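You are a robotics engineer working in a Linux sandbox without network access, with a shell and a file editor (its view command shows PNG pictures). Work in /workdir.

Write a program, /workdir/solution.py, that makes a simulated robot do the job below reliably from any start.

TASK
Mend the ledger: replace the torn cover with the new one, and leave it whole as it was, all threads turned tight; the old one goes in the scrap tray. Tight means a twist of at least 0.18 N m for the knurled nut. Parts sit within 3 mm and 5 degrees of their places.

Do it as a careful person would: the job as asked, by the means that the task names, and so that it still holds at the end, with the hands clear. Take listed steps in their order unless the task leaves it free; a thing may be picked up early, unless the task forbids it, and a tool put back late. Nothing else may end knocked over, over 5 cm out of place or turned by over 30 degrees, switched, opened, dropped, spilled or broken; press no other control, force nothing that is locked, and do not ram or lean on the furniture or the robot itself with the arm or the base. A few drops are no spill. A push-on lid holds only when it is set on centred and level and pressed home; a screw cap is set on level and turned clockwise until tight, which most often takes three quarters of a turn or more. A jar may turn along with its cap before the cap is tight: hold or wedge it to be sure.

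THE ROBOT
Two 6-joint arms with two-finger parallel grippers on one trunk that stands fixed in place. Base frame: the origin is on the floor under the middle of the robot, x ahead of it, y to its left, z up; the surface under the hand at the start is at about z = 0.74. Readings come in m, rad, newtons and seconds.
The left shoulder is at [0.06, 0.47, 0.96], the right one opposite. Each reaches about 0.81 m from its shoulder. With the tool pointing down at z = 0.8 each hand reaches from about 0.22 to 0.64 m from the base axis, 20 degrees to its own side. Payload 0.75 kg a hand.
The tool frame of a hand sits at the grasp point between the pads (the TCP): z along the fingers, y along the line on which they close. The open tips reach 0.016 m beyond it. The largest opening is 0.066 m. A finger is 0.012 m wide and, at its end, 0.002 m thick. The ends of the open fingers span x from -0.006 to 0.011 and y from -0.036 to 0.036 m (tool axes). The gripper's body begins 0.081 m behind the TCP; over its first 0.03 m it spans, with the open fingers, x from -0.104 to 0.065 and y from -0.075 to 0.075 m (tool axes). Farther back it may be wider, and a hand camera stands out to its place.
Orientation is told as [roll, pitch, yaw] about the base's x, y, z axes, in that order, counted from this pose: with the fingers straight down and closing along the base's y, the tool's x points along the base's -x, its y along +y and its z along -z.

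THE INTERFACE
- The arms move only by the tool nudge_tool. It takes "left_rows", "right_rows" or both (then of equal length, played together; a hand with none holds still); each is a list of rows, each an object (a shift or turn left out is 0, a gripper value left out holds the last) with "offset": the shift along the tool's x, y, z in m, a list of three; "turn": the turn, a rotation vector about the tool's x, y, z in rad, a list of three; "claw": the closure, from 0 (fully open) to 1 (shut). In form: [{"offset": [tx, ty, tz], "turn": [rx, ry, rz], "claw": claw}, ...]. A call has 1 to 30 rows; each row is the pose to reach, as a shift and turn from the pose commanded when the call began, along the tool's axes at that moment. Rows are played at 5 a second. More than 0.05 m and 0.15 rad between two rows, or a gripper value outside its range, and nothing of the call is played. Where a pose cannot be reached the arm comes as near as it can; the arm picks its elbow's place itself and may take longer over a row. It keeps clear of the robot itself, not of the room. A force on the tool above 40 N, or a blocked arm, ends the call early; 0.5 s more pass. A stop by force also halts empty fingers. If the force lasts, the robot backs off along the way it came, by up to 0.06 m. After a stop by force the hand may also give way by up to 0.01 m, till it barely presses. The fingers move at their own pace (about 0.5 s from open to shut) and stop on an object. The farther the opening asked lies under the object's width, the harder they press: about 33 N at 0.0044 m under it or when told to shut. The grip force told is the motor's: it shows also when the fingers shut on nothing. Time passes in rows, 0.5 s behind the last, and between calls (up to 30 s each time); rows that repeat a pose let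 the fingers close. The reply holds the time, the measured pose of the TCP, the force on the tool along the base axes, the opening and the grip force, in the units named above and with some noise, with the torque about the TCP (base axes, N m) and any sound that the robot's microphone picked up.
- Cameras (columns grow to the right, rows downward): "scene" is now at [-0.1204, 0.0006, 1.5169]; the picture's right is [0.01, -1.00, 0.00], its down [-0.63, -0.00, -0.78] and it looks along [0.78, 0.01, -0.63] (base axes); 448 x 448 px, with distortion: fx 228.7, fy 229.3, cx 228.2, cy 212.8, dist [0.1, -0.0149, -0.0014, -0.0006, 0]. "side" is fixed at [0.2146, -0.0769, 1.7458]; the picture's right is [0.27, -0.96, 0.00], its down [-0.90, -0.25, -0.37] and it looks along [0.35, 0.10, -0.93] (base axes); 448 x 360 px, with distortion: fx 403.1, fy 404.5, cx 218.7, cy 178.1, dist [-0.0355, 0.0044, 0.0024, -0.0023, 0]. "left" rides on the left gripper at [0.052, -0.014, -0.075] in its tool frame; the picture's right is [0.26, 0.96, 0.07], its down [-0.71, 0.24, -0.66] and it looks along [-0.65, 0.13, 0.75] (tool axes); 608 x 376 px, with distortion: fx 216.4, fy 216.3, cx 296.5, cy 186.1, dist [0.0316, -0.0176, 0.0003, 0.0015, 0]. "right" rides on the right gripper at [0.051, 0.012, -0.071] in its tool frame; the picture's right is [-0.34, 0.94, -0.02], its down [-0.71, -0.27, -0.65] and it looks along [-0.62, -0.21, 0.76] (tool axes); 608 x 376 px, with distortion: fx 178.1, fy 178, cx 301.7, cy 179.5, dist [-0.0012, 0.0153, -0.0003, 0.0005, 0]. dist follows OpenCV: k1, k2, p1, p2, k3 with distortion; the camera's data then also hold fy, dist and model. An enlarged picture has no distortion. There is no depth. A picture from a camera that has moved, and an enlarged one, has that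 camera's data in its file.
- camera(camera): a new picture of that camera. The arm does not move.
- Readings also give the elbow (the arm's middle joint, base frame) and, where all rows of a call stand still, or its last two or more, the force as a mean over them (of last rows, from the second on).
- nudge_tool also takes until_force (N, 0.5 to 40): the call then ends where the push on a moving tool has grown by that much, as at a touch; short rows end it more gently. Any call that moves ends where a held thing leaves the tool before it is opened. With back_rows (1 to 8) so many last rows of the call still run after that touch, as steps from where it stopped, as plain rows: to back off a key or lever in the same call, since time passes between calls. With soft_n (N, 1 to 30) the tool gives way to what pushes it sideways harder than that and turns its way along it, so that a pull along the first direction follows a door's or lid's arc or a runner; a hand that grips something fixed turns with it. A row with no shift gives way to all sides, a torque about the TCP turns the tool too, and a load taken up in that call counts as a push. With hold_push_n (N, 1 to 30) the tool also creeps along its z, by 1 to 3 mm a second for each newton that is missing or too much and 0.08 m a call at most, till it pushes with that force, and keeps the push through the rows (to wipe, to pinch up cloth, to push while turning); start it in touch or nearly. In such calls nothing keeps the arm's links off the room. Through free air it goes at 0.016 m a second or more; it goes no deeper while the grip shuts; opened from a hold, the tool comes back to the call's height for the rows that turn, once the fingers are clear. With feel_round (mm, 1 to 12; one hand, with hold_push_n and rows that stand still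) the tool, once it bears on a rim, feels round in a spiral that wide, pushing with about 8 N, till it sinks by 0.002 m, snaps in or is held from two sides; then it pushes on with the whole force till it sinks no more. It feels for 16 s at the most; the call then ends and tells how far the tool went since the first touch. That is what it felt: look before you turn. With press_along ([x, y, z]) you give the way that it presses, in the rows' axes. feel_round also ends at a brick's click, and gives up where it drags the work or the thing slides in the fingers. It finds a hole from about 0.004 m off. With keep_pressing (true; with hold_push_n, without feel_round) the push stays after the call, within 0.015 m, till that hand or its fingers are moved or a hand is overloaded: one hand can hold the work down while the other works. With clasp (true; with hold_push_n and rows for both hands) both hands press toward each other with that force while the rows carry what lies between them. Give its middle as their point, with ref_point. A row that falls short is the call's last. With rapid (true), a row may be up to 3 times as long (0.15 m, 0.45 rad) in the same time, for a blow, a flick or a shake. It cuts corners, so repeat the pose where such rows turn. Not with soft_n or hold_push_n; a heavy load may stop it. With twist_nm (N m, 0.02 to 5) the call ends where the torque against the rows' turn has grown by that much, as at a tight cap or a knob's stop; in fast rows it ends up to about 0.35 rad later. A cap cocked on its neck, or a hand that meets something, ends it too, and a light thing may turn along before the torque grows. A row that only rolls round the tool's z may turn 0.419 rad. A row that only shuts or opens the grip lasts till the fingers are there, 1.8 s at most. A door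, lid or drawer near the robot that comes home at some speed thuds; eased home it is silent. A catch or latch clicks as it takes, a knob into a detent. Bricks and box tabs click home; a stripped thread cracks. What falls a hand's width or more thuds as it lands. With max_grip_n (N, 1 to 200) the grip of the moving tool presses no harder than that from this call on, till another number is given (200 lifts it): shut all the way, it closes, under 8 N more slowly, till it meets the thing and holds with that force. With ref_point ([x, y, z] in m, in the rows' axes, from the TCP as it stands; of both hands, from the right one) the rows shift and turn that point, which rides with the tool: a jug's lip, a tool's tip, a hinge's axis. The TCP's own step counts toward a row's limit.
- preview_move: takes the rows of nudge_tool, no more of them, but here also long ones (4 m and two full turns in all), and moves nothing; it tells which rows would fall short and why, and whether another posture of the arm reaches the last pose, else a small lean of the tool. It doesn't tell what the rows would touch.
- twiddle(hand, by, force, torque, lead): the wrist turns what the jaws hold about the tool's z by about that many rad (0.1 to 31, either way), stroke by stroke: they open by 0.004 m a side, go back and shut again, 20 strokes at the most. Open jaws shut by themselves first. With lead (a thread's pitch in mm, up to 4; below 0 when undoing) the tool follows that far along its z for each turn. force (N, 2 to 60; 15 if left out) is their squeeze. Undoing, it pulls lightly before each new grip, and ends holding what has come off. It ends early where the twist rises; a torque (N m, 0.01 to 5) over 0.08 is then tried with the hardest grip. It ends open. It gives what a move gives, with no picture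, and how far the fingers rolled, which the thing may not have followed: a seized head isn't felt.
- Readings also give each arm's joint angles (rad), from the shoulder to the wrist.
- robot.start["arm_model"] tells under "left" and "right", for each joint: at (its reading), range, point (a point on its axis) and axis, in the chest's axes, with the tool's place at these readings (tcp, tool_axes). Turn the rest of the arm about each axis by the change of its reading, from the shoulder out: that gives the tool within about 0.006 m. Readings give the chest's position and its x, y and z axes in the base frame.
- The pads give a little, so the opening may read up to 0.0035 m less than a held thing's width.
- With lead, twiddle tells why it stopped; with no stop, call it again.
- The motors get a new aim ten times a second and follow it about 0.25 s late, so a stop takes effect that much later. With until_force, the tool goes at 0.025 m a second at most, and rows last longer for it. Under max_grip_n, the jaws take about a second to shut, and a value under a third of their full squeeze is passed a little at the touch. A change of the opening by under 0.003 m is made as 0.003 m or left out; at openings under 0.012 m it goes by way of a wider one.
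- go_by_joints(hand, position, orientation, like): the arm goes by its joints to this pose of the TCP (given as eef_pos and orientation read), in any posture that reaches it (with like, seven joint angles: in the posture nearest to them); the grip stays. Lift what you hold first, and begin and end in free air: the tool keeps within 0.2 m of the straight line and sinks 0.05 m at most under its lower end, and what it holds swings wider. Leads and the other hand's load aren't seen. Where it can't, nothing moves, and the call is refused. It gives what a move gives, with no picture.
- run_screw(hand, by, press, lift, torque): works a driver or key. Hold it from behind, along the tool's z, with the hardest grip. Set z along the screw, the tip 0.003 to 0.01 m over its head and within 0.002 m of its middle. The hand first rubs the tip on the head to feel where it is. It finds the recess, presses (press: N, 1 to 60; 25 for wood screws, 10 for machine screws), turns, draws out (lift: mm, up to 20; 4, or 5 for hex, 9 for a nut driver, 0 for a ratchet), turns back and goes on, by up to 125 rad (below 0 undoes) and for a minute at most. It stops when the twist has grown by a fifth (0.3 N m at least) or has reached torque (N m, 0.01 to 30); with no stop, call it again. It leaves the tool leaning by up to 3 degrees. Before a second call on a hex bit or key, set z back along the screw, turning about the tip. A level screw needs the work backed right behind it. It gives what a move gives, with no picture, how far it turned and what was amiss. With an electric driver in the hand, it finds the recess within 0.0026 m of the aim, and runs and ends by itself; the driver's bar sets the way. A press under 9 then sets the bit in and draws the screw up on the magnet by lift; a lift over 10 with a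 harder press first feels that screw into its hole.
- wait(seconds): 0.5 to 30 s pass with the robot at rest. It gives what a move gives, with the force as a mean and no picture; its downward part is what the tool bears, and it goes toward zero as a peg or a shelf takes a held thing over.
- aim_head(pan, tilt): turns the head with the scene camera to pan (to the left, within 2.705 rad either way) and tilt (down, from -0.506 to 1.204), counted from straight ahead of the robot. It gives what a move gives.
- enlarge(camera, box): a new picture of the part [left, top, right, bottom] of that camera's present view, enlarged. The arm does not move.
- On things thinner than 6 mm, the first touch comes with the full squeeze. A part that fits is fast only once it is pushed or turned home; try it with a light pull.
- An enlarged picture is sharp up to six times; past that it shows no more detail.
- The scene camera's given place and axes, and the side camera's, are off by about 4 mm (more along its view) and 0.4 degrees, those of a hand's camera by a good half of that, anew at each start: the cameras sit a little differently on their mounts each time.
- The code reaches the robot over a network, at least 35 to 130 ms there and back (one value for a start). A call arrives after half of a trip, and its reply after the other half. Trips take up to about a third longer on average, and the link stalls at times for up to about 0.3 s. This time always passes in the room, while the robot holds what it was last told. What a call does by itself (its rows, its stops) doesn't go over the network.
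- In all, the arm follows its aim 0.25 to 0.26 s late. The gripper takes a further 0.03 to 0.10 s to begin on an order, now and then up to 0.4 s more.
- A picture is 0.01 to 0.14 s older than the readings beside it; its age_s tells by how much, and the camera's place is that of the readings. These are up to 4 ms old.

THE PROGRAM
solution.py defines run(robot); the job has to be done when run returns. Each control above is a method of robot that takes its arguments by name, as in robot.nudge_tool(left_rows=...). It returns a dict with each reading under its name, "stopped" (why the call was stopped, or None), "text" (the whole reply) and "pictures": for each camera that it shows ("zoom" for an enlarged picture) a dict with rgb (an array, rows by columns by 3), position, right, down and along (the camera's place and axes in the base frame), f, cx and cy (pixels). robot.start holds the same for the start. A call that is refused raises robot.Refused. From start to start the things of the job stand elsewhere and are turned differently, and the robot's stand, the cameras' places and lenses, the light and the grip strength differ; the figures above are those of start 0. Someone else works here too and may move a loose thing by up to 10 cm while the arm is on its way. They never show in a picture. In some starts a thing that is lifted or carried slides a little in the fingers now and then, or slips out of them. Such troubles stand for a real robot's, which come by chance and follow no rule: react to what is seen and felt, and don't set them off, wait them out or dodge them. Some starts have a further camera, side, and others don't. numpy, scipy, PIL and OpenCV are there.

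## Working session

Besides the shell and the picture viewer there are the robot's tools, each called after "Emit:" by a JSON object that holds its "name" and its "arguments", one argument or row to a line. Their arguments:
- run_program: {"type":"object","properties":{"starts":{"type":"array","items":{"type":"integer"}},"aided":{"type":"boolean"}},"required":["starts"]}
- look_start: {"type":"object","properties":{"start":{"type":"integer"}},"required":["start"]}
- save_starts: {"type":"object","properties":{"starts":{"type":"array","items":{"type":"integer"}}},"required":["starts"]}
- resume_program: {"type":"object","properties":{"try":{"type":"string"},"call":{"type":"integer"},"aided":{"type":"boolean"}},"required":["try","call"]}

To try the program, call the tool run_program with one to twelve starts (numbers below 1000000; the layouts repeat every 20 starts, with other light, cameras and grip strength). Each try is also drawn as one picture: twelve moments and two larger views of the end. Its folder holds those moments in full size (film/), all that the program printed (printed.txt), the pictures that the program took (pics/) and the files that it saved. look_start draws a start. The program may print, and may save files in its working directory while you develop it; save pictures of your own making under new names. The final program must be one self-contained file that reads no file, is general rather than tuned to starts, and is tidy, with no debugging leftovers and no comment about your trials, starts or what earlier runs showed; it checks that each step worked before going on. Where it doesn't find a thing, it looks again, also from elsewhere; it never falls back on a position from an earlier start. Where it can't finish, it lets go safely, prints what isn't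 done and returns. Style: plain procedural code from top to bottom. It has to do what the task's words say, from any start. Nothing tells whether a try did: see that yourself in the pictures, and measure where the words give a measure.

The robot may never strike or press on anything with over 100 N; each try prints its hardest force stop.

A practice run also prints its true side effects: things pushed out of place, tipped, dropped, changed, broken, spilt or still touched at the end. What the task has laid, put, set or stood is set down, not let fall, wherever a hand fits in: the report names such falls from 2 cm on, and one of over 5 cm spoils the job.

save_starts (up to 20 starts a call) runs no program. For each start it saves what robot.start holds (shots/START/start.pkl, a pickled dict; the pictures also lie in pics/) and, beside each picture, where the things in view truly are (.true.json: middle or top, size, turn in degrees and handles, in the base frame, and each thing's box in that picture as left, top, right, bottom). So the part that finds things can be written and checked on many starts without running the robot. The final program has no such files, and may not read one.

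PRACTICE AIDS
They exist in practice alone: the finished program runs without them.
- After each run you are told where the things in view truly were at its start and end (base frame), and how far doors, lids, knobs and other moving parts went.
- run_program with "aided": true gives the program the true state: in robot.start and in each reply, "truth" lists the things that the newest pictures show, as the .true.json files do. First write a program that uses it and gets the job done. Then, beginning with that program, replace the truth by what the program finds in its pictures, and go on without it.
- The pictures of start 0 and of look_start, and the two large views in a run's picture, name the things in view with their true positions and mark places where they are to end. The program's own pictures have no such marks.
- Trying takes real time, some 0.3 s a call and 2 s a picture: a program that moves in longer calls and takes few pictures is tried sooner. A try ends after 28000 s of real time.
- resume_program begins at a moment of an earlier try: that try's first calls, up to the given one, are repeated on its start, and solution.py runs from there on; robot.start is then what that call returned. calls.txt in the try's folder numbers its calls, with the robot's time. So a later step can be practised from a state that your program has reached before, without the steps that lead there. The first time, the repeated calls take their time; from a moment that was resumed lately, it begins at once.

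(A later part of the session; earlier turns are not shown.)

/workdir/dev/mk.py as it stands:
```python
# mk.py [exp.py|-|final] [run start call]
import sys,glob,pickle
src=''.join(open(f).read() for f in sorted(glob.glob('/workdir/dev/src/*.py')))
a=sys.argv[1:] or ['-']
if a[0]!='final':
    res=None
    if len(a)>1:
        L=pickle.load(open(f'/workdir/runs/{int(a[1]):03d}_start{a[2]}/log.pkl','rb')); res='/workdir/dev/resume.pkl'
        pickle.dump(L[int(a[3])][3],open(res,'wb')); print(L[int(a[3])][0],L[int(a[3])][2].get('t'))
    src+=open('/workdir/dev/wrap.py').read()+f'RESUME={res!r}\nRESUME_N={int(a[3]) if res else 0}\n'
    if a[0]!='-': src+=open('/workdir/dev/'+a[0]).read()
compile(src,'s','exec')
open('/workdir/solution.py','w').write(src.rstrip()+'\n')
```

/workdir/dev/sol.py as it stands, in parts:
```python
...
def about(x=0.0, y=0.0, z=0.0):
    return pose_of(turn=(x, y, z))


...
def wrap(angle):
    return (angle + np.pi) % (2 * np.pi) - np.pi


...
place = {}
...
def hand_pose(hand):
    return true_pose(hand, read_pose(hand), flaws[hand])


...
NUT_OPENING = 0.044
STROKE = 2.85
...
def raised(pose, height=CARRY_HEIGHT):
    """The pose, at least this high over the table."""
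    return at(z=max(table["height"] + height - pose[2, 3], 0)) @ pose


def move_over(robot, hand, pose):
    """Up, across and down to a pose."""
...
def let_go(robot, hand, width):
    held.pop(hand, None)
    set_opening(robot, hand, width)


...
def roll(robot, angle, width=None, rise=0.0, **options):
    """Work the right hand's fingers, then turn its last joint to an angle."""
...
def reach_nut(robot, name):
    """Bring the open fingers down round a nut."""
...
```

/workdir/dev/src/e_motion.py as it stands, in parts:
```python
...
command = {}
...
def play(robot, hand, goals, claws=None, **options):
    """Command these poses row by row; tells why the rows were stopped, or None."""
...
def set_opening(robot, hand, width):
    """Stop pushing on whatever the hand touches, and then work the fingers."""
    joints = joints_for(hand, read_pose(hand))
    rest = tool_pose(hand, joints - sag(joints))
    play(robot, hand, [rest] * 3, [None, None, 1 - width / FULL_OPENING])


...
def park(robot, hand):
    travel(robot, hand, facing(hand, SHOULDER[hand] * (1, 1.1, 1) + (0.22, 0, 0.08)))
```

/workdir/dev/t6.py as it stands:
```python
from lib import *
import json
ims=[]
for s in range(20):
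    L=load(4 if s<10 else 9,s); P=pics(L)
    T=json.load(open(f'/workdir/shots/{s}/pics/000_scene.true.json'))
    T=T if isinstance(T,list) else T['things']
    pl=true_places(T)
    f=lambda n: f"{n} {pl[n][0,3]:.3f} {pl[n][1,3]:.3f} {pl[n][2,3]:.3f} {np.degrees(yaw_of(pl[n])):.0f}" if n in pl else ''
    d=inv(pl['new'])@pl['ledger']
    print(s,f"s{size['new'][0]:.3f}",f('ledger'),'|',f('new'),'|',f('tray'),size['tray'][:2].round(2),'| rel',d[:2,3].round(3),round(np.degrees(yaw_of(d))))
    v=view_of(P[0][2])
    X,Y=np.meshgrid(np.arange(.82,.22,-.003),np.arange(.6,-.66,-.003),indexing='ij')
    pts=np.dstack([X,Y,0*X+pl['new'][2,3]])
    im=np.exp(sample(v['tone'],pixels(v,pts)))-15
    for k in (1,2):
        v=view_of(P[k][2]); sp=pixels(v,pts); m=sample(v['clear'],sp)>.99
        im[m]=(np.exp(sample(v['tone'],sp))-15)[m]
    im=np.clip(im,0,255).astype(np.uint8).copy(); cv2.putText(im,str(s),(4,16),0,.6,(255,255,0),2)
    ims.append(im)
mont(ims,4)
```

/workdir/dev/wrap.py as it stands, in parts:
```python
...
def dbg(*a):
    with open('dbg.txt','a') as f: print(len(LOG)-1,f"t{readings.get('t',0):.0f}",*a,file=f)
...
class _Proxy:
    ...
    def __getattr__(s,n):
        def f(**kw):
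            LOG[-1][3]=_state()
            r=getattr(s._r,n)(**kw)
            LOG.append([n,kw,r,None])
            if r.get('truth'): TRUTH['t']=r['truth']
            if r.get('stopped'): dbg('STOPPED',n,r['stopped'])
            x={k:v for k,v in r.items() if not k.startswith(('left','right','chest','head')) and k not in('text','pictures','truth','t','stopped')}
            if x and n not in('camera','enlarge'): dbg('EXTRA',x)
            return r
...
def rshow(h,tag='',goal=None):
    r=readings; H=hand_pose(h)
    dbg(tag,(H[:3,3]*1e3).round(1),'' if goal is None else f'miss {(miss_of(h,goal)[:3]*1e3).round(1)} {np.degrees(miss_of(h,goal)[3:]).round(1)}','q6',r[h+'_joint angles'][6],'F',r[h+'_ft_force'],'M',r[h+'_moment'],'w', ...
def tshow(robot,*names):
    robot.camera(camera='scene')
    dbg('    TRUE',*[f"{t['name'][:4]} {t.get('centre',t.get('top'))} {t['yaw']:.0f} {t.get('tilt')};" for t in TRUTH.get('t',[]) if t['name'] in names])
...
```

Emit:
{"name": "resume_program", "arguments": {
  "try": "020_start7",
  "call": 223,
  "aided": true
}}

```text
start 7: the program ran to its end; ended at 600 s after 146 calls; force stops 0; side effects: ar nut1 is still touched; picture: runs/021_start7/film.png
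truly, at the start (base frame, m): back board middle [0.436, -0.129, 0.759], turned -78.0 degrees; page section middle [0.437, -0.131, 0.739], turned -78.0 degrees; page section middle [0.437, -0.131, 0.748], turned -78.0 degrees; page section middle [0.437, -0.131, 0.757], turned -78.0 degrees; new cover middle [0.456, -0.306, 0.738], turned -81.0 degrees; knurled nut middle [0.387, -0.206, 0.787], turned -146.0 degrees; knurled nut middle [0.512, -0.179, 0.786], turned 20.0 degrees; torn cover middle [0.436, -0.129, 0.77], turned -78.0 degrees; scrap tray top [0.489, 0.216, 0.734], turned -89.0 degrees; scrap tray middle [0.489, 0.216, 0.746], turned -89.0 degrees; guide card middle [0.414, 0.466, 0.786], turned -93.0 degrees
truly, at the end (base frame, m): back board middle [0.445, -0.122, 0.759], turned -77.0 degrees; page section middle [0.446, -0.124, 0.739], turned -77.0 degrees; page section middle [0.446, -0.124, 0.748], turned -77.0 degrees; page section middle [0.446, -0.124, 0.757], turned -77.0 degrees; new cover middle [0.446, -0.123, 0.77], turned -77.0 degrees; knurled nut middle [0.398, -0.2, 0.786], turned -131.0 degrees; knurled nut middle [0.523, -0.171, 0.786], turned 23.0 degrees; torn cover middle [0.49, 0.2, 0.742], turned 91.0 degrees; scrap tray top [0.489, 0.216, 0.734], turned -89.0 degrees; leaflet middle [0.782, -0.236, 0.863], turned -91.0 degrees; guide card middle [0.419, 0.542, 0.786], turned -93.0 degrees; guide card middle [0.416, 0.504, 0.786], turned -93.0 degrees; guide card middle [0.414, 0.466, 0.786], turned -93.0 degrees; guide card middle [0.421, 0.579, 0.786], turned -93.0 degrees; guide card middle [0.423, 0.617, 0.786], turned -93.0 degrees; guide card middle [0.426, 0.655, 0.786], turned -93.0 degrees
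Trouble("the fingers don't have the second nut")
```

```bash
cd /workdir/runs/021_start7 && cut -c1-190 dbg.txt | sed 's/new  \[/new[/'
```

```text
223 t348 STEP set_nut_on [0]
230 t355   fit nut0 0.94/0.87 14 d [ 0.3 -0.2 -1.2] [0. 0. 0.] -> [ 408.  -424.1  736.4] 7.5 0.0
237 t365   fit tip0 0.60/0.59 6 d [-1.6  0.3 -0.1] [0. 0. 0.] -> [ 371.2 -201.2  784.9] 11.9 0.0
245 t373   fit nut0 0.95/0.87 8 d [ 1.5  0.9 -1.2] [-0. -0.  0.] -> [ 371.6 -202.1  832.1] 1.6 0.4
246 t373   fit tip0 0.69/0.55 6 d [0.2 0.2 0. ] [0. 0. 0.] -> [ 371.4 -201.   785. ] 11.9 0.0
250 t383 nut seat [ 370.1 -202.8  810.1] miss [ 0.3  0.8 -0.3] [ 0.2 -0.5  0.3] q6 0.012 F [-5.2, -3.9, 7.4] M [-0.09, 0.21, 0.02] w 0.0262 31.1
251 t384 STEP screw_down [0]
258 t390   fit nut0 0.79/0.69 13 d [ 0.4  0.5 -0.5] [ 0. -0. -0.] -> [ 371.3 -201.3  790.2] 1.4 0.5
264 t404 on [ 371.1 -200.9  809.3]  q6 2.838 F [1.9, 1.1, -0.1] M [-0.06, -0.18, 0.13] w 0.0269 31.1
265 t404     TRUE new[0.435, -0.131, 0.77] -79 0; knur [0.384, -0.207, 0.791] -156 0; knur [0.53, -0.411, 0.738] -52 0;
267 t415 on [ 370.  -200.7  809.1]  q6 2.836 F [0.3, 1.5, 0.1] M [-0.09, -0.17, 0.16] w 0.0269 31.0
268 t415     TRUE new[0.434, -0.13, 0.77] -79 0; knur [0.383, -0.206, 0.79] -121 0; knur [0.53, -0.411, 0.738] -52 0;
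270 t426 on [ 370.3 -199.7  809. ]  q6 2.834 F [0.8, 1.8, -0.2] M [-0.08, -0.05, 0.09] w 0.0265 31.5
271 t426     TRUE new[0.434, -0.13, 0.77] -79 0; knur [0.383, -0.206, 0.79] -85 0; knur [0.53, -0.411, 0.738] -52 0;
273 t436 on [ 371.  -199.5  808.7]  q6 2.834 F [-2.0, -1.7, -0.9] M [-0.06, -0.25, 0.17] w 0.0262 30.9
274 t436     TRUE new[0.434, -0.13, 0.77] -79 0; knur [0.384, -0.206, 0.788] -49 0; knur [0.53, -0.411, 0.738] -52 0;
276 t447 on [ 371.4 -200.   808.4]  q6 2.826 F [-2.1, -1.3, 0.0] M [-0.23, -0.14, 0.22] w 0.0262 31.2
277 t447     TRUE new[0.435, -0.13, 0.77] -79 0; knur [0.384, -0.206, 0.787] -15 0; knur [0.53, -0.411, 0.738] -52 0;
279 t458 on [ 371.2 -200.   808.3]  q6 2.843 F [-1.1, -2.0, 0.5] M [0.02, -0.19, 0.1] w 0.0262 31.1
280 t458     TRUE new[0.435, -0.13, 0.77] -79 0; knur [0.384, -0.206, 0.787] 16 0; knur [0.53, -0.411, 0.738] -52 0;
282 t462 STOPPED nudge_tool stopped in row 8 (right hand): the torque grew by the amount asked; the commanded pose is now the measured one
282 t462 EXTRA {'stopped in row 8 (right hand)': 'the torque grew by the amount asked; the commanded pose is now the measured one'}
282 t466 on [ 370.6 -200.6  808.2]  q6 -0.407 F [-1.9, -1.6, -0.2] M [0.07, -0.05, -0.37] w 0.0262 30.6
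283 t466     TRUE new[0.435, -0.13, 0.77] -79 0; knur [0.384, -0.206, 0.786] -130 0; knur [0.53, -0.411, 0.738] -52 0;
283 t466 t: 466.3
left_eef_pos: [0.3046, 0.5072, 1.0297]
left_orientation: [-0.07, 0.002, 0.205]
left_ft_force: [0.3, -0.1, 1.7]
left_moment: [0.06, 0.14, 0.05]
left_gripper_width: 0.0405
left_grasp_force: 0.1
left_joint angles: [-0.208, -0.361, 0.0, 2.042, 0.07, 1.464, -0.012]
left_elbow: [0.0111, 0.46, 1.2
284 t468 wait [ 370.7 -200.7  808.2]  q6 -0.412 F [-2.3, -0.8, -0.9] M [0.06, -0.04, -0.36] w 0.0258 30.9
285 t469 step [ 370.7 -200.7  808.2]  q6 -0.403 F [-1.3, -0.8, 0.9] M [-0.05, 0.1, 0.39] w 0.0258 31.1
286 t469     TRUE new[0.435, -0.13, 0.77] -79 0; knur [0.384, -0.206, 0.786] -130 0; knur [0.53, -0.411, 0.738] -52 0;
287 t470 step [ 370.8 -200.4  808.2]  q6 -0.361 F [2.2, 1.1, 1.0] M [-0.08, 0.17, 0.5] w 0.0262 31.0
288 t470     TRUE new[0.435, -0.13, 0.77] -79 0; knur [0.384, -0.206, 0.786] -130 0; knur [0.53, -0.411, 0.738] -52 0;
289 t471 step [ 370.7 -200.2  808.2]  q6 -0.316 F [1.5, 0.7, 0.5] M [0.0, 0.18, 0.52] w 0.0262 30.9
290 t471     TRUE new[0.435, -0.13, 0.77] -79 0; knur [0.384, -0.206, 0.786] -131 0; knur [0.53, -0.411, 0.738] -52 0;
291 t472 step [ 370.5 -200.4  808.2]  q6 -0.286 F [-3.2, -2.4, -0.1] M [0.0, -0.26, 0.56] w 0.0262 31.3
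292 t472     TRUE new[0.435, -0.13, 0.77] -79 0; knur [0.384, -0.206, 0.786] -132 0; knur [0.53, -0.411, 0.738] -52 0;
293 t474 step [ 370.2 -200.4  808.2]  q6 -0.241 F [0.7, 0.3, 1.2] M [-0.32, -0.08, 0.55] w 0.0262 30.9
294 t474     TRUE new[0.435, -0.13, 0.77] -79 0; knur [0.384, -0.205, 0.786] -133 0; knur [0.53, -0.411, 0.738] -52 0;
295 t475 step [ 369.9 -200.7  808.2]  q6 -0.194 F [-0.1, -1.2, 3.2] M [0.07, 0.04, 0.47] w 0.0265 31.1
296 t475     TRUE new[0.435, -0.13, 0.77] -79 0; knur [0.384, -0.205, 0.786] -133 0; knur [0.53, -0.411, 0.738] -52 0;
297 t476 step [ 369.7 -200.7  808.2]  q6 -0.166 F [2.2, 1.8, 4.2] M [-0.25, 0.08, 0.56] w 0.0265 30.6
298 t476     TRUE new[0.435, -0.13, 0.77] -79 0; knur [0.384, -0.205, 0.786] -133 0; knur [0.53, -0.411, 0.738] -52 0;
299 t478 step [ 369.4 -200.9  808. ]  q6 -0.119 F [2.3, 1.3, 4.3] M [-0.16, 0.01, 0.41] w 0.0262 30.7
300 t478     TRUE new[0.436, -0.13, 0.77] -79 0; knur [0.384, -0.205, 0.786] -133 0; knur [0.53, -0.411, 0.738] -52 0;
301 t479 step [ 369.  -201.2  808.2]  q6 -0.077 F [1.7, 0.5, 5.1] M [-0.01, 0.05, 0.35] w 0.0262 30.4
302 t479     TRUE new[0.436, -0.129, 0.77] -79 0; knur [0.384, -0.205, 0.786] -133 0; knur [0.53, -0.411, 0.738] -52 0;
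303 t480 step [ 368.5 -201.4  808.2]  q6 -0.037 F [-3.0, -2.5, 2.9] M [0.03, 0.01, 0.3] w 0.0258 31.2
304 t480     TRUE new[0.436, -0.129, 0.77] -79 0; knur [0.385, -0.205, 0.786] -133 0; knur [0.53, -0.411, 0.738] -52 0;
305 t481 step [ 368.3 -201.5  807.9]  q6 0.003 F [0.2, -1.1, 5.7] M [-0.29, 0.24, 0.38] w 0.0258 31.2
306 t481     TRUE new[0.436, -0.129, 0.77] -79 0; knur [0.385, -0.205, 0.786] -133 0; knur [0.53, -0.411, 0.738] -52 0;
307 t483 step [ 368.  -201.6  807.9]  q6 0.031 F [-5.8, -3.7, 3.8] M [0.0, -0.08, 0.46] w 0.0258 30.8
308 t483     TRUE new[0.436, -0.129, 0.77] -79 0; knur [0.385, -0.205, 0.786] -133 0; knur [0.53, -0.411, 0.738] -52 0;
309 t484 STEP set_nut_on [1]
316 t491   fit nut1 0.94/0.99 14 d [-0.1  0.2 -1.9] [ 0.  0. -0.] -> [ 518.7 -403.3  736.1] 8.1 0.0
324 t503   fit tip1 0.80/0.66 6 d [-0.1  1.  -0.1] [0. 0. 0.] -> [ 497.1 -174.   784.8] 11.9 0.0
332 t511   fit nut1 1.00/1.00 9 d [ 1.   0.4 -1.6] [0. 0. 0.] -> [ 497.3 -173.4  833.1] -1.1 0.4
333 t511   fit tip1 0.80/0.66 6 d [-0.2  0.2 -0.1] [0. 0. 0.] -> [ 496.9 -173.9  784.8] 11.9 0.0
336 t520 nut seat [ 496.2 -174.5  810.9] miss [ 0.   0.  -0.2] [ 0.4 -0.4 -0. ] q6 0.023 F [-12.0, -8.2, 5.5] M [0.11, -0.04, 0.0] w 0.0269 30.9
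337 t521 STEP screw_down [1]
344 t527   fit nut1 0.79/0.72 14 d [ 0.3  0.6 -0.9] [ 0. -0.  0.] -> [ 496.9 -173.5  789.8] -1.0 0.9
350 t540 on [ 496.4 -174.   810. ]  q6 2.84 F [1.1, 0.5, 2.3] M [-0.13, -0.17, 0.15] w 0.0262 30.9
351 t540     TRUE new[0.436, -0.129, 0.77] -79 0; knur [0.385, -0.204, 0.786] -133 0; knur [0.51, -0.18, 0.791] 8 0;
353 t551 on [ 497.  -172.8  809.2]  q6 2.84 F [2.3, -0.1, -0.2] M [-0.1, 0.0, 0.09] w 0.0262 31.2
354 t551     TRUE new[0.436, -0.129, 0.77] -79 0; knur [0.385, -0.204, 0.786] -133 0; knur [0.51, -0.18, 0.79] 40 0;
356 t561 on [ 497.  -173.2  808.4]  q6 2.841 F [2.3, 0.9, 0.8] M [-0.16, -0.29, 0.19] w 0.0265 31.2
357 t561     TRUE new[0.436, -0.129, 0.77] -79 0; knur [0.385, -0.204, 0.786] -133 0; knur [0.51, -0.18, 0.789] 74 0;
359 t572 on [ 496.9 -173.4  806.8]  q6 2.836 F [-5.4, -3.7, 1.8] M [-0.13, -0.21, 0.19] w 0.0269 31.1
360 t572     TRUE new[0.436, -0.129, 0.77] -79 0; knur [0.385, -0.204, 0.786] -133 0; knur [0.51, -0.18, 0.788] 108 0;
362 t583 on [ 496.7 -173.7  805.8]  q6 2.838 F [-5.9, -4.3, 0.1] M [-0.12, -0.38, 0.18] w 0.0269 31.4
363 t583     TRUE new[0.436, -0.129, 0.77] -79 0; knur [0.385, -0.204, 0.786] -133 0; knur [0.51, -0.18, 0.787] 143 0;
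365 t592 on [ 496.7 -173.1  804.8]  q6 2.833 F [-3.6, -1.0, 0.8] M [-0.01, -0.3, 0.16] w 0.0269 30.5
366 t592     TRUE new[0.436, -0.129, 0.77] -79 0; knur [0.385, -0.204, 0.786] -133 0; knur [0.51, -0.18, 0.787] 178 0;
368 t596 STOPPED nudge_tool stopped in row 11 (right hand): the torque grew by the amount asked; the commanded pose is now the measured one
368 t596 EXTRA {'stopped in row 11 (right hand)': 'the torque grew by the amount asked; the commanded pose is now the measured one'}
368 t600 on [ 494.3 -174.8  803.8]  q6 0.007 F [3.2, 0.9, 6.4] M [0.35, 0.16, -0.11] w 0.0133 8.9
369 t600     TRUE new[0.446, -0.123, 0.77] -77 0; knur [0.398, -0.2, 0.786] -131 0; knur [0.523, -0.171, 0.786] 23 0;
369 t600 EXC Trouble("the fingers don't have the second nut") [('run', "try: (globals().get('experiment') or _run)(_Proxy(robot))"), ('experiment', "dbg('STEP',f.__name__,a); f(robot,*a)"), 
369 t600 END real 278 cpu 2
```

```bash
cd /workdir/dev
python t6.py | cut -c1-200
```

```text
0 s1.053 ledger 0.560 -0.191 0.743 11 | new 0.583 -0.343 0.740 5 | tray 0.544 0.266 0.739 -5 [1.07 0.97] | rel [-0.01   0.153] 6
1 s1.071 ledger 0.421 -0.211 0.751 -23 | new 0.506 -0.405 0.748 6 | tray 0.491 0.244 0.748 -12 [1.05 1.06] | rel [-0.064  0.202] -29
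2 s1.018 ledger 0.531 -0.310 0.751 11 | new 0.602 -0.374 0.747 -12 | tray 0.484 0.165 0.747 24 [0.98 0.94] | rel [-0.083  0.048] 23
3 s1.053 ledger 0.509 -0.188 0.746 14 | new 0.521 -0.283 0.741 21 | tray 0.462 0.215 0.741 19 [0.93 0.92] | rel [0.023 0.092] -7
4 s0.987 ledger 0.423 -0.129 0.747 8 | new 0.470 -0.200 0.743 17 | tray 0.434 0.426 0.744 28 [0.99 0.97] | rel [-0.025  0.083] -9
5 s1.031 ledger 0.469 -0.176 0.736 6 | new 0.496 -0.217 0.732 1 | tray 0.462 0.220 0.732 18 [1.01 1.02] | rel [-0.027  0.042] 5
6 s1.000 ledger 0.455 -0.092 0.750 16 | new 0.451 -0.237 0.747 15 | tray 0.567 0.321 0.747 -10 [1.02 1.  ] | rel [0.042 0.139] 1
7 s1.031 ledger 0.450 -0.194 0.730 12 | new 0.466 -0.371 0.730 9 | tray 0.489 0.216 0.730 1 [1.03 0.97] | rel [0.011 0.178] 3
8 s1.053 ledger 0.436 -0.127 0.734 8 | new 0.552 -0.200 0.731 17 | tray 0.417 0.276 0.730 13 [0.97 0.94] | rel [-0.089  0.104] -9
9 s0.991 ledger 0.463 -0.190 0.735 -6 | new 0.457 -0.392 0.735 11 | tray 0.535 0.224 0.735 20 [0.93 1.03] | rel [0.045 0.197] -17
10 s0.964 ledger 0.488 -0.172 0.740 -8 | new 0.454 -0.244 0.736 -21 | tray 0.547 0.135 0.736 -98 [0.96 0.95] | rel [0.007 0.079] 13
11 s1.062 ledger 0.458 -0.039 0.745 5 | new 0.467 -0.210 0.746 5 | tray 0.553 0.345 0.746 9 [0.97 0.98] | rel [0.006 0.171] 0
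12 s0.964 ledger 0.439 -0.072 0.740 -13 | new 0.405 -0.355 0.740 -3 | tray 0.511 0.241 0.740 -8 [0.97 1.06] | rel [0.02  0.284] -10
13 s1.009 ledger 0.437 -0.097 0.744 14 | new 0.576 -0.369 0.744 14 | tray 0.407 0.254 0.743 2 [1.06 1.06] | rel [-0.069  0.298] 0
14 s0.933 ledger 0.410 -0.073 0.753 -13 | new 0.455 -0.153 0.749 -2 | tray 0.554 0.241 0.749 -22 [0.94 0.92] | rel [-0.048  0.078] -11
15 s0.951 ledger 0.419 -0.200 0.733 -52 | new 0.431 -0.353 0.730 -14 | tray 0.525 0.177 0.731 -12 [1.01 1.03] | rel [-0.049  0.145] -38
16 s1.062 ledger 0.431 -0.109 0.748 -15 | new 0.463 -0.294 0.746 6 | tray 0.449 0.289 0.746 -8 [0.95 1.04] | rel [-0.012  0.187] -21
17 s1.004 ledger 0.507 -0.146 0.737 -7 | new 0.637 -0.336 0.737 23 | tray 0.518 0.233 0.737 29 [0.99 0.94] | rel [-0.045  0.226] -30
18 s1.000 ledger 0.450 -0.262 0.735 -26 | new 0.478 -0.388 0.732 -30 | tray 0.465 0.159 0.732 -29 [1.07 1.01] | rel [-0.088  0.096] 4
19 s0.996 ledger 0.420 -0.002 0.744 -3 | new 0.588 -0.312 0.744 7 | tray 0.481 0.324 0.744 6 [0.98 1.05] | rel [-0.129  0.329] -10
```

View /workdir/pics/a.png

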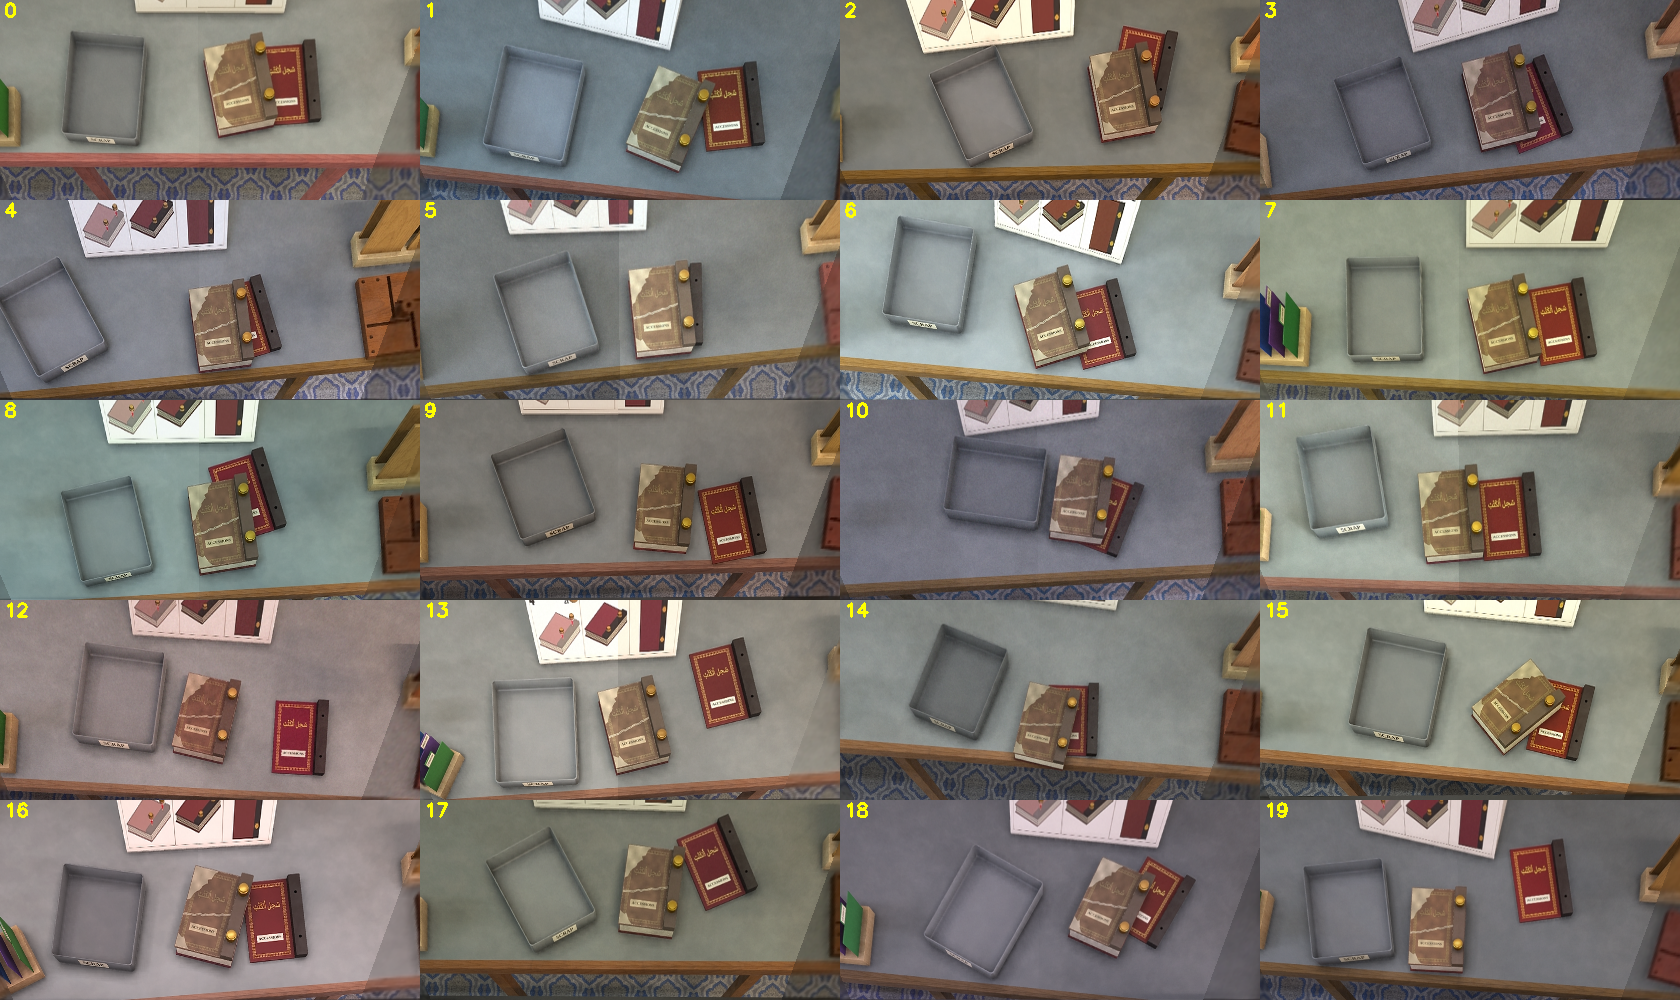

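```bash
cd /workdir/dev && cat > x6.py <<'E'
def screw_down(robot, index):
    name = f"nut{index}"
    reach_nut(robot, name)
    for stroke in range(9):
        roll(robot, -STROKE, NUT_OPENING)
        stopped = roll(robot, STROKE, 0, rise=-0.001 * (stroke < 5), twist_nm=0.07, max_grip_n=14)
        rshow('right','on')
        if stroke in(0,5) or stopped: tshow(robot,'knurled nut','new cover')
        if stopped:
            break
    let_go(robot, "right", NUT_OPENING)
    roll(robot,0)
    place[name] = place[f"tip{index}"]
    reach_nut(robot,name)
    roll(robot,0,0,max_grip_n=200); rshow('right','grip'); tshow(robot,'knurled nut','new cover')
    if index==0:
        for k in range(8):
            play(robot,'right',[command['right']@about(z=.02)]*2); rshow('right','step'); tshow(robot,'knurled nut')
    else:
        for k in range(2):
            play(robot,'right',[command['right']@about(z=.02*k) for k in range(20)],twist_nm=.22); rshow('right','slow'); tshow(robot,'knurled nut','new cover')
            play(robot,'right',[command['right']@about(z=.02*k) for k in range(5)]); rshow('right','more'); tshow(robot,'knurled nut','new cover')
            set_opening(robot,'right',0)
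    let_go(robot, "right", NUT_OPENING)
def experiment(robot):
    for f,a in ((set_nut_on,[0]),(screw_down,[0]),(set_nut_on,[1]),(screw_down,[1])):
        dbg('STEP',f.__name__,a); f(robot,*a)
    move_over(robot,'right',raised(hand_pose('right'),.15)); park(robot,'right')
E
python - <<'E'
s=open('/workdir/dev/wrap.py').read()
s=s.replace("k.startswith(('left','right','chest','head'))","k.startswith(('left','right','chest','head','stopped'))")
s=s.replace("dbg('STOPPED',n,r['stopped'])","dbg('STOP',r['stopped'].replace('; the commanded pose is now the measured one','.')[11:])")
open('/workdir/dev/wrap.py','w').write(s)
E
python mk.py x6.py 20 7 223
```

```text
nudge_tool 347.7
```

Emit:
{"name": "resume_program", "arguments": {
  "try": "020_start7",
  "call": 223,
  "aided": true
}}

```text
start 7: the program ran to its end; ended at 658 s after 177 calls; force stops 0; side effects: none; picture: runs/022_start7/film.png
truly, at the start (base frame, m): back board middle [0.436, -0.129, 0.759], turned -78.0 degrees; page section middle [0.437, -0.131, 0.739], turned -78.0 degrees; page section middle [0.437, -0.131, 0.748], turned -78.0 degrees; page section middle [0.437, -0.131, 0.757], turned -78.0 degrees; new cover middle [0.456, -0.306, 0.738], turned -81.0 degrees; knurled nut middle [0.387, -0.206, 0.787], turned -146.0 degrees; knurled nut middle [0.512, -0.179, 0.786], turned 20.0 degrees; torn cover middle [0.436, -0.129, 0.77], turned -78.0 degrees; scrap tray top [0.489, 0.216, 0.734], turned -89.0 degrees; scrap tray middle [0.489, 0.216, 0.746], turned -89.0 degrees; guide card middle [0.414, 0.466, 0.786], turned -93.0 degrees
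truly, at the end (base frame, m): back board middle [0.438, -0.128, 0.759], turned -78.0 degrees; page section middle [0.438, -0.129, 0.739], turned -78.0 degrees; page section middle [0.438, -0.129, 0.748], turned -78.0 degrees; page section middle [0.438, -0.129, 0.757], turned -78.0 degrees; new cover middle [0.438, -0.128, 0.77], turned -78.0 degrees; knurled nut middle [0.389, -0.205, 0.786], turned -128.0 degrees; knurled nut middle [0.514, -0.178, 0.786], turned 29.0 degrees; torn cover middle [0.49, 0.2, 0.742], turned 91.0 degrees; scrap tray top [0.489, 0.216, 0.734], turned -89.0 degrees; guide card middle [0.419, 0.542, 0.786], turned -93.0 degrees; guide card middle [0.416, 0.504, 0.786], turned -93.0 degrees; guide card middle [0.414, 0.466, 0.786], turned -93.0 degrees; guide card middle [0.421, 0.579, 0.786], turned -93.0 degrees; guide card middle [0.423, 0.617, 0.786], turned -93.0 degrees; guide card middle [0.426, 0.655, 0.786], turned -93.0 degrees; guide stand middle [0.421, 0.579, 0.744], turned -93.0 degrees
```

```bash
cd /workdir/runs/022_start7 && grep -v '  fit' dbg.txt | cut -c1-170
```

```text
223 t348 STEP set_nut_on [0]
251 t384 nut seat [ 370.3 -202.3  809.8] miss [0.2 0.4 0. ] [-0.2 -0.2  0.2] q6 0.009 F [-4.1, -2.4, 9.0] M [-0.15, 0.22, 0.01] w 0.0262 30.4
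252 t386 STEP screw_down [0]
266 t407 on [ 372.4 -200.4  809.1]  q6 2.84 F [0.1, 1.1, 0.1] M [0.14, -0.14, 0.12] w 0.0269 11.8
267 t407     TRUE new  [0.435, -0.132, 0.77] -78 0; knur [0.385, -0.209, 0.791] -156 0; knur [0.53, -0.411, 0.738] -52 0;
269 t419 on [ 372.  -201.5  808.6]  q6 2.847 F [-0.4, 0.4, -0.2] M [0.04, 0.1, 0.07] w 0.0272 12.6
271 t430 on [ 372.7 -200.8  808.5]  q6 2.836 F [-1.1, -0.6, -0.3] M [0.09, 0.01, 0.11] w 0.0265 13.1
273 t442 on [ 372.6 -201.3  808. ]  q6 2.831 F [-1.9, -1.9, 1.1] M [0.02, -0.15, 0.13] w 0.0265 12.2
275 t453 on [ 372.1 -201.6  807.5]  q6 2.836 F [-0.7, -0.8, 0.0] M [-0.15, -0.08, 0.16] w 0.0265 15.0
277 t465 on [ 371.7 -201.4  807.1]  q6 2.84 F [-6.4, -4.3, 0.3] M [0.1, -0.17, 0.12] w 0.0269 12.0
278 t465     TRUE new  [0.435, -0.131, 0.77] -79 0; knur [0.385, -0.208, 0.787] 19 0; knur [0.53, -0.411, 0.738] -52 0;
280 t469 STOP row 10 (right hand): the torque grew by the amount asked.
280 t474 on [ 371.4 -201.7  807.1]  q6 0.016 F [-2.9, -0.2, 0.5] M [0.1, -0.14, -0.23] w 0.0269 14.8
281 t474     TRUE new  [0.436, -0.131, 0.77] -79 0; knur [0.386, -0.207, 0.786] -124 0; knur [0.53, -0.411, 0.738] -52 0;
293 t486 grip [ 372.4 -200.8  804.4]  q6 0.016 F [-3.3, -3.1, 4.2] M [0.01, -0.1, -0.33] w 0.0262 31.2
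294 t486     TRUE new  [0.436, -0.131, 0.77] -79 0; knur [0.386, -0.207, 0.786] -124 0; knur [0.53, -0.411, 0.738] -52 0;
295 t487 step [ 372.4 -200.9  804.4]  q6 0.014 F [-3.5, -3.8, 2.6] M [0.06, -0.02, 0.21] w 0.0262 31.5
296 t487     TRUE knur [0.386, -0.207, 0.786] -124 0; knur [0.53, -0.411, 0.738] -52 0;
297 t488 step [ 372.4 -200.8  804.3]  q6 0.026 F [-3.5, -3.4, 5.3] M [-0.09, 0.12, 0.39] w 0.0262 31.3
298 t488     TRUE knur [0.386, -0.207, 0.786] -124 0; knur [0.53, -0.411, 0.738] -52 0;
299 t489 step [ 372.6 -200.8  804.3]  q6 0.047 F [-2.8, -2.7, 4.9] M [-0.07, 0.19, 0.42] w 0.0262 31.2
300 t489     TRUE knur [0.386, -0.207, 0.786] -125 0; knur [0.53, -0.411, 0.738] -52 0;
301 t490 step [ 372.7 -200.6  804.3]  q6 0.058 F [1.2, -0.8, 5.7] M [-0.3, 0.15, 0.54] w 0.0262 30.4
302 t490     TRUE knur [0.386, -0.207, 0.786] -126 0; knur [0.53, -0.411, 0.738] -52 0;
303 t492 step [ 372.6 -200.7  804.3]  q6 0.091 F [-4.9, -4.9, 3.9] M [0.22, 0.02, 0.43] w 0.0262 31.4
304 t492     TRUE knur [0.386, -0.207, 0.786] -127 0; knur [0.53, -0.411, 0.738] -52 0;
305 t493 step [ 372.5 -200.7  804.3]  q6 0.113 F [-4.8, -4.9, 5.0] M [0.22, -0.01, 0.46] w 0.0262 30.8
306 t493     TRUE knur [0.386, -0.207, 0.786] -128 0; knur [0.53, -0.411, 0.738] -52 0;
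307 t494 step [ 372.5 -200.6  804.3]  q6 0.122 F [2.0, -0.6, 5.2] M [-0.3, 0.1, 0.56] w 0.0262 31.5
308 t494     TRUE knur [0.386, -0.207, 0.786] -128 0; knur [0.53, -0.411, 0.738] -52 0;
309 t495 step [ 372.4 -200.7  804.3]  q6 0.133 F [-3.3, -4.2, 2.8] M [-0.1, -0.2, 0.57] w 0.0262 30.4
310 t495     TRUE knur [0.385, -0.207, 0.786] -129 0; knur [0.53, -0.411, 0.738] -52 0;
311 t496 STEP set_nut_on [1]
342 t536 nut seat [ 497.5 -175.   810.8] miss [-0.3 -0.5 -0.4] [-0.6  0.  -0. ] q6 0.016 F [-12.3, -7.8, 4.7] M [0.05, -0.07, 0.03] w 0.0269 31.0
343 t537 STEP screw_down [1]
354 t556 on [ 497.8 -174.3  807.9]  q6 2.834 F [-2.8, -2.3, 0.3] M [-0.04, 0.01, 0.12] w 0.0265 11.8
355 t556     TRUE new  [0.436, -0.131, 0.77] -79 0; knur [0.386, -0.207, 0.786] -129 0; knur [0.511, -0.182, 0.791] 8 0;
357 t568 on [ 497.8 -174.4  806.7]  q6 2.838 F [-1.6, -1.7, 0.2] M [-0.03, -0.02, 0.08] w 0.0265 11.3
359 t578 on [ 497.6 -174.5  806.1]  q6 2.834 F [-0.5, -0.2, 1.6] M [-0.05, 0.05, 0.13] w 0.0269 11.7
361 t589 on [ 497.5 -174.3  805. ]  q6 2.838 F [-4.4, -2.3, 1.5] M [-0.07, -0.03, 0.11] w 0.0272 12.0
363 t601 on [ 497.9 -173.9  803.5]  q6 2.84 F [-5.2, -4.3, 0.2] M [-0.08, 0.01, 0.1] w 0.0272 11.7
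365 t612 on [ 498.  -173.8  803.4]  q6 2.841 F [-4.6, -3.2, 0.2] M [-0.11, -0.01, 0.15] w 0.0269 14.5
366 t612     TRUE new  [0.436, -0.13, 0.77] -79 0; knur [0.385, -0.206, 0.786] -129 0; knur [0.511, -0.181, 0.787] 179 0;
368 t616 STOP row 10 (right hand): the torque grew by the amount asked.
368 t620 on [ 495.2 -176.   803.2]  q6 -0.051 F [-4.9, -3.1, 1.5] M [0.06, -0.08, -0.24] w 0.0258 9.7
369 t620     TRUE new  [0.438, -0.129, 0.77] -78 0; knur [0.388, -0.205, 0.786] -128 0; knur [0.513, -0.179, 0.786] 30 0;
384 t636 grip [ 500.5 -171.6  805.1]  q6 0.014 F [-7.8, -3.8, 0.7] M [0.17, -0.17, -0.33] w 0.0269 31.1
385 t636     TRUE new  [0.438, -0.128, 0.77] -78 0; knur [0.389, -0.205, 0.786] -128 0; knur [0.514, -0.178, 0.786] 31 0;
386 t636 STOP row 20 (right hand): the torque grew by the amount asked.
386 t643 slow [ 500.8 -171.6  805. ]  q6 0.361 F [7.7, 4.8, 2.2] M [-0.07, 0.27, -0.01] w 0.0262 28.6
387 t643     TRUE new  [0.438, -0.128, 0.77] -78 0; knur [0.389, -0.205, 0.786] -128 0; knur [0.514, -0.178, 0.786] 30 0;
388 t645 more [ 500.3 -171.8  805. ]  q6 0.417 F [-0.5, -0.8, -0.4] M [0.06, -0.14, 0.58] w 0.0262 29.1
389 t645     TRUE new  [0.438, -0.128, 0.77] -78 0; knur [0.389, -0.205, 0.786] -128 0; knur [0.514, -0.178, 0.786] 30 0;
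391 t646 STOP row 5 (right hand): the torque grew by the amount asked.
391 t648 slow [ 500.4 -171.7  805. ]  q6 0.429 F [7.8, 4.9, 1.2] M [-0.14, 0.18, -0.21] w 0.0262 28.9
392 t648     TRUE new  [0.438, -0.128, 0.77] -78 0; knur [0.389, -0.205, 0.786] -128 0; knur [0.514, -0.178, 0.786] 29 0;
393 t650 more [ 499.8 -171.6  804.6]  q6 0.478 F [4.2, 1.8, 2.9] M [0.08, 0.04, 0.53] w 0.0265 29.6
394 t650     TRUE new  [0.438, -0.128, 0.77] -78 0; knur [0.389, -0.205, 0.786] -128 0; knur [0.514, -0.178, 0.786] 29 0;
400 t658 END real 320 cpu 2
```

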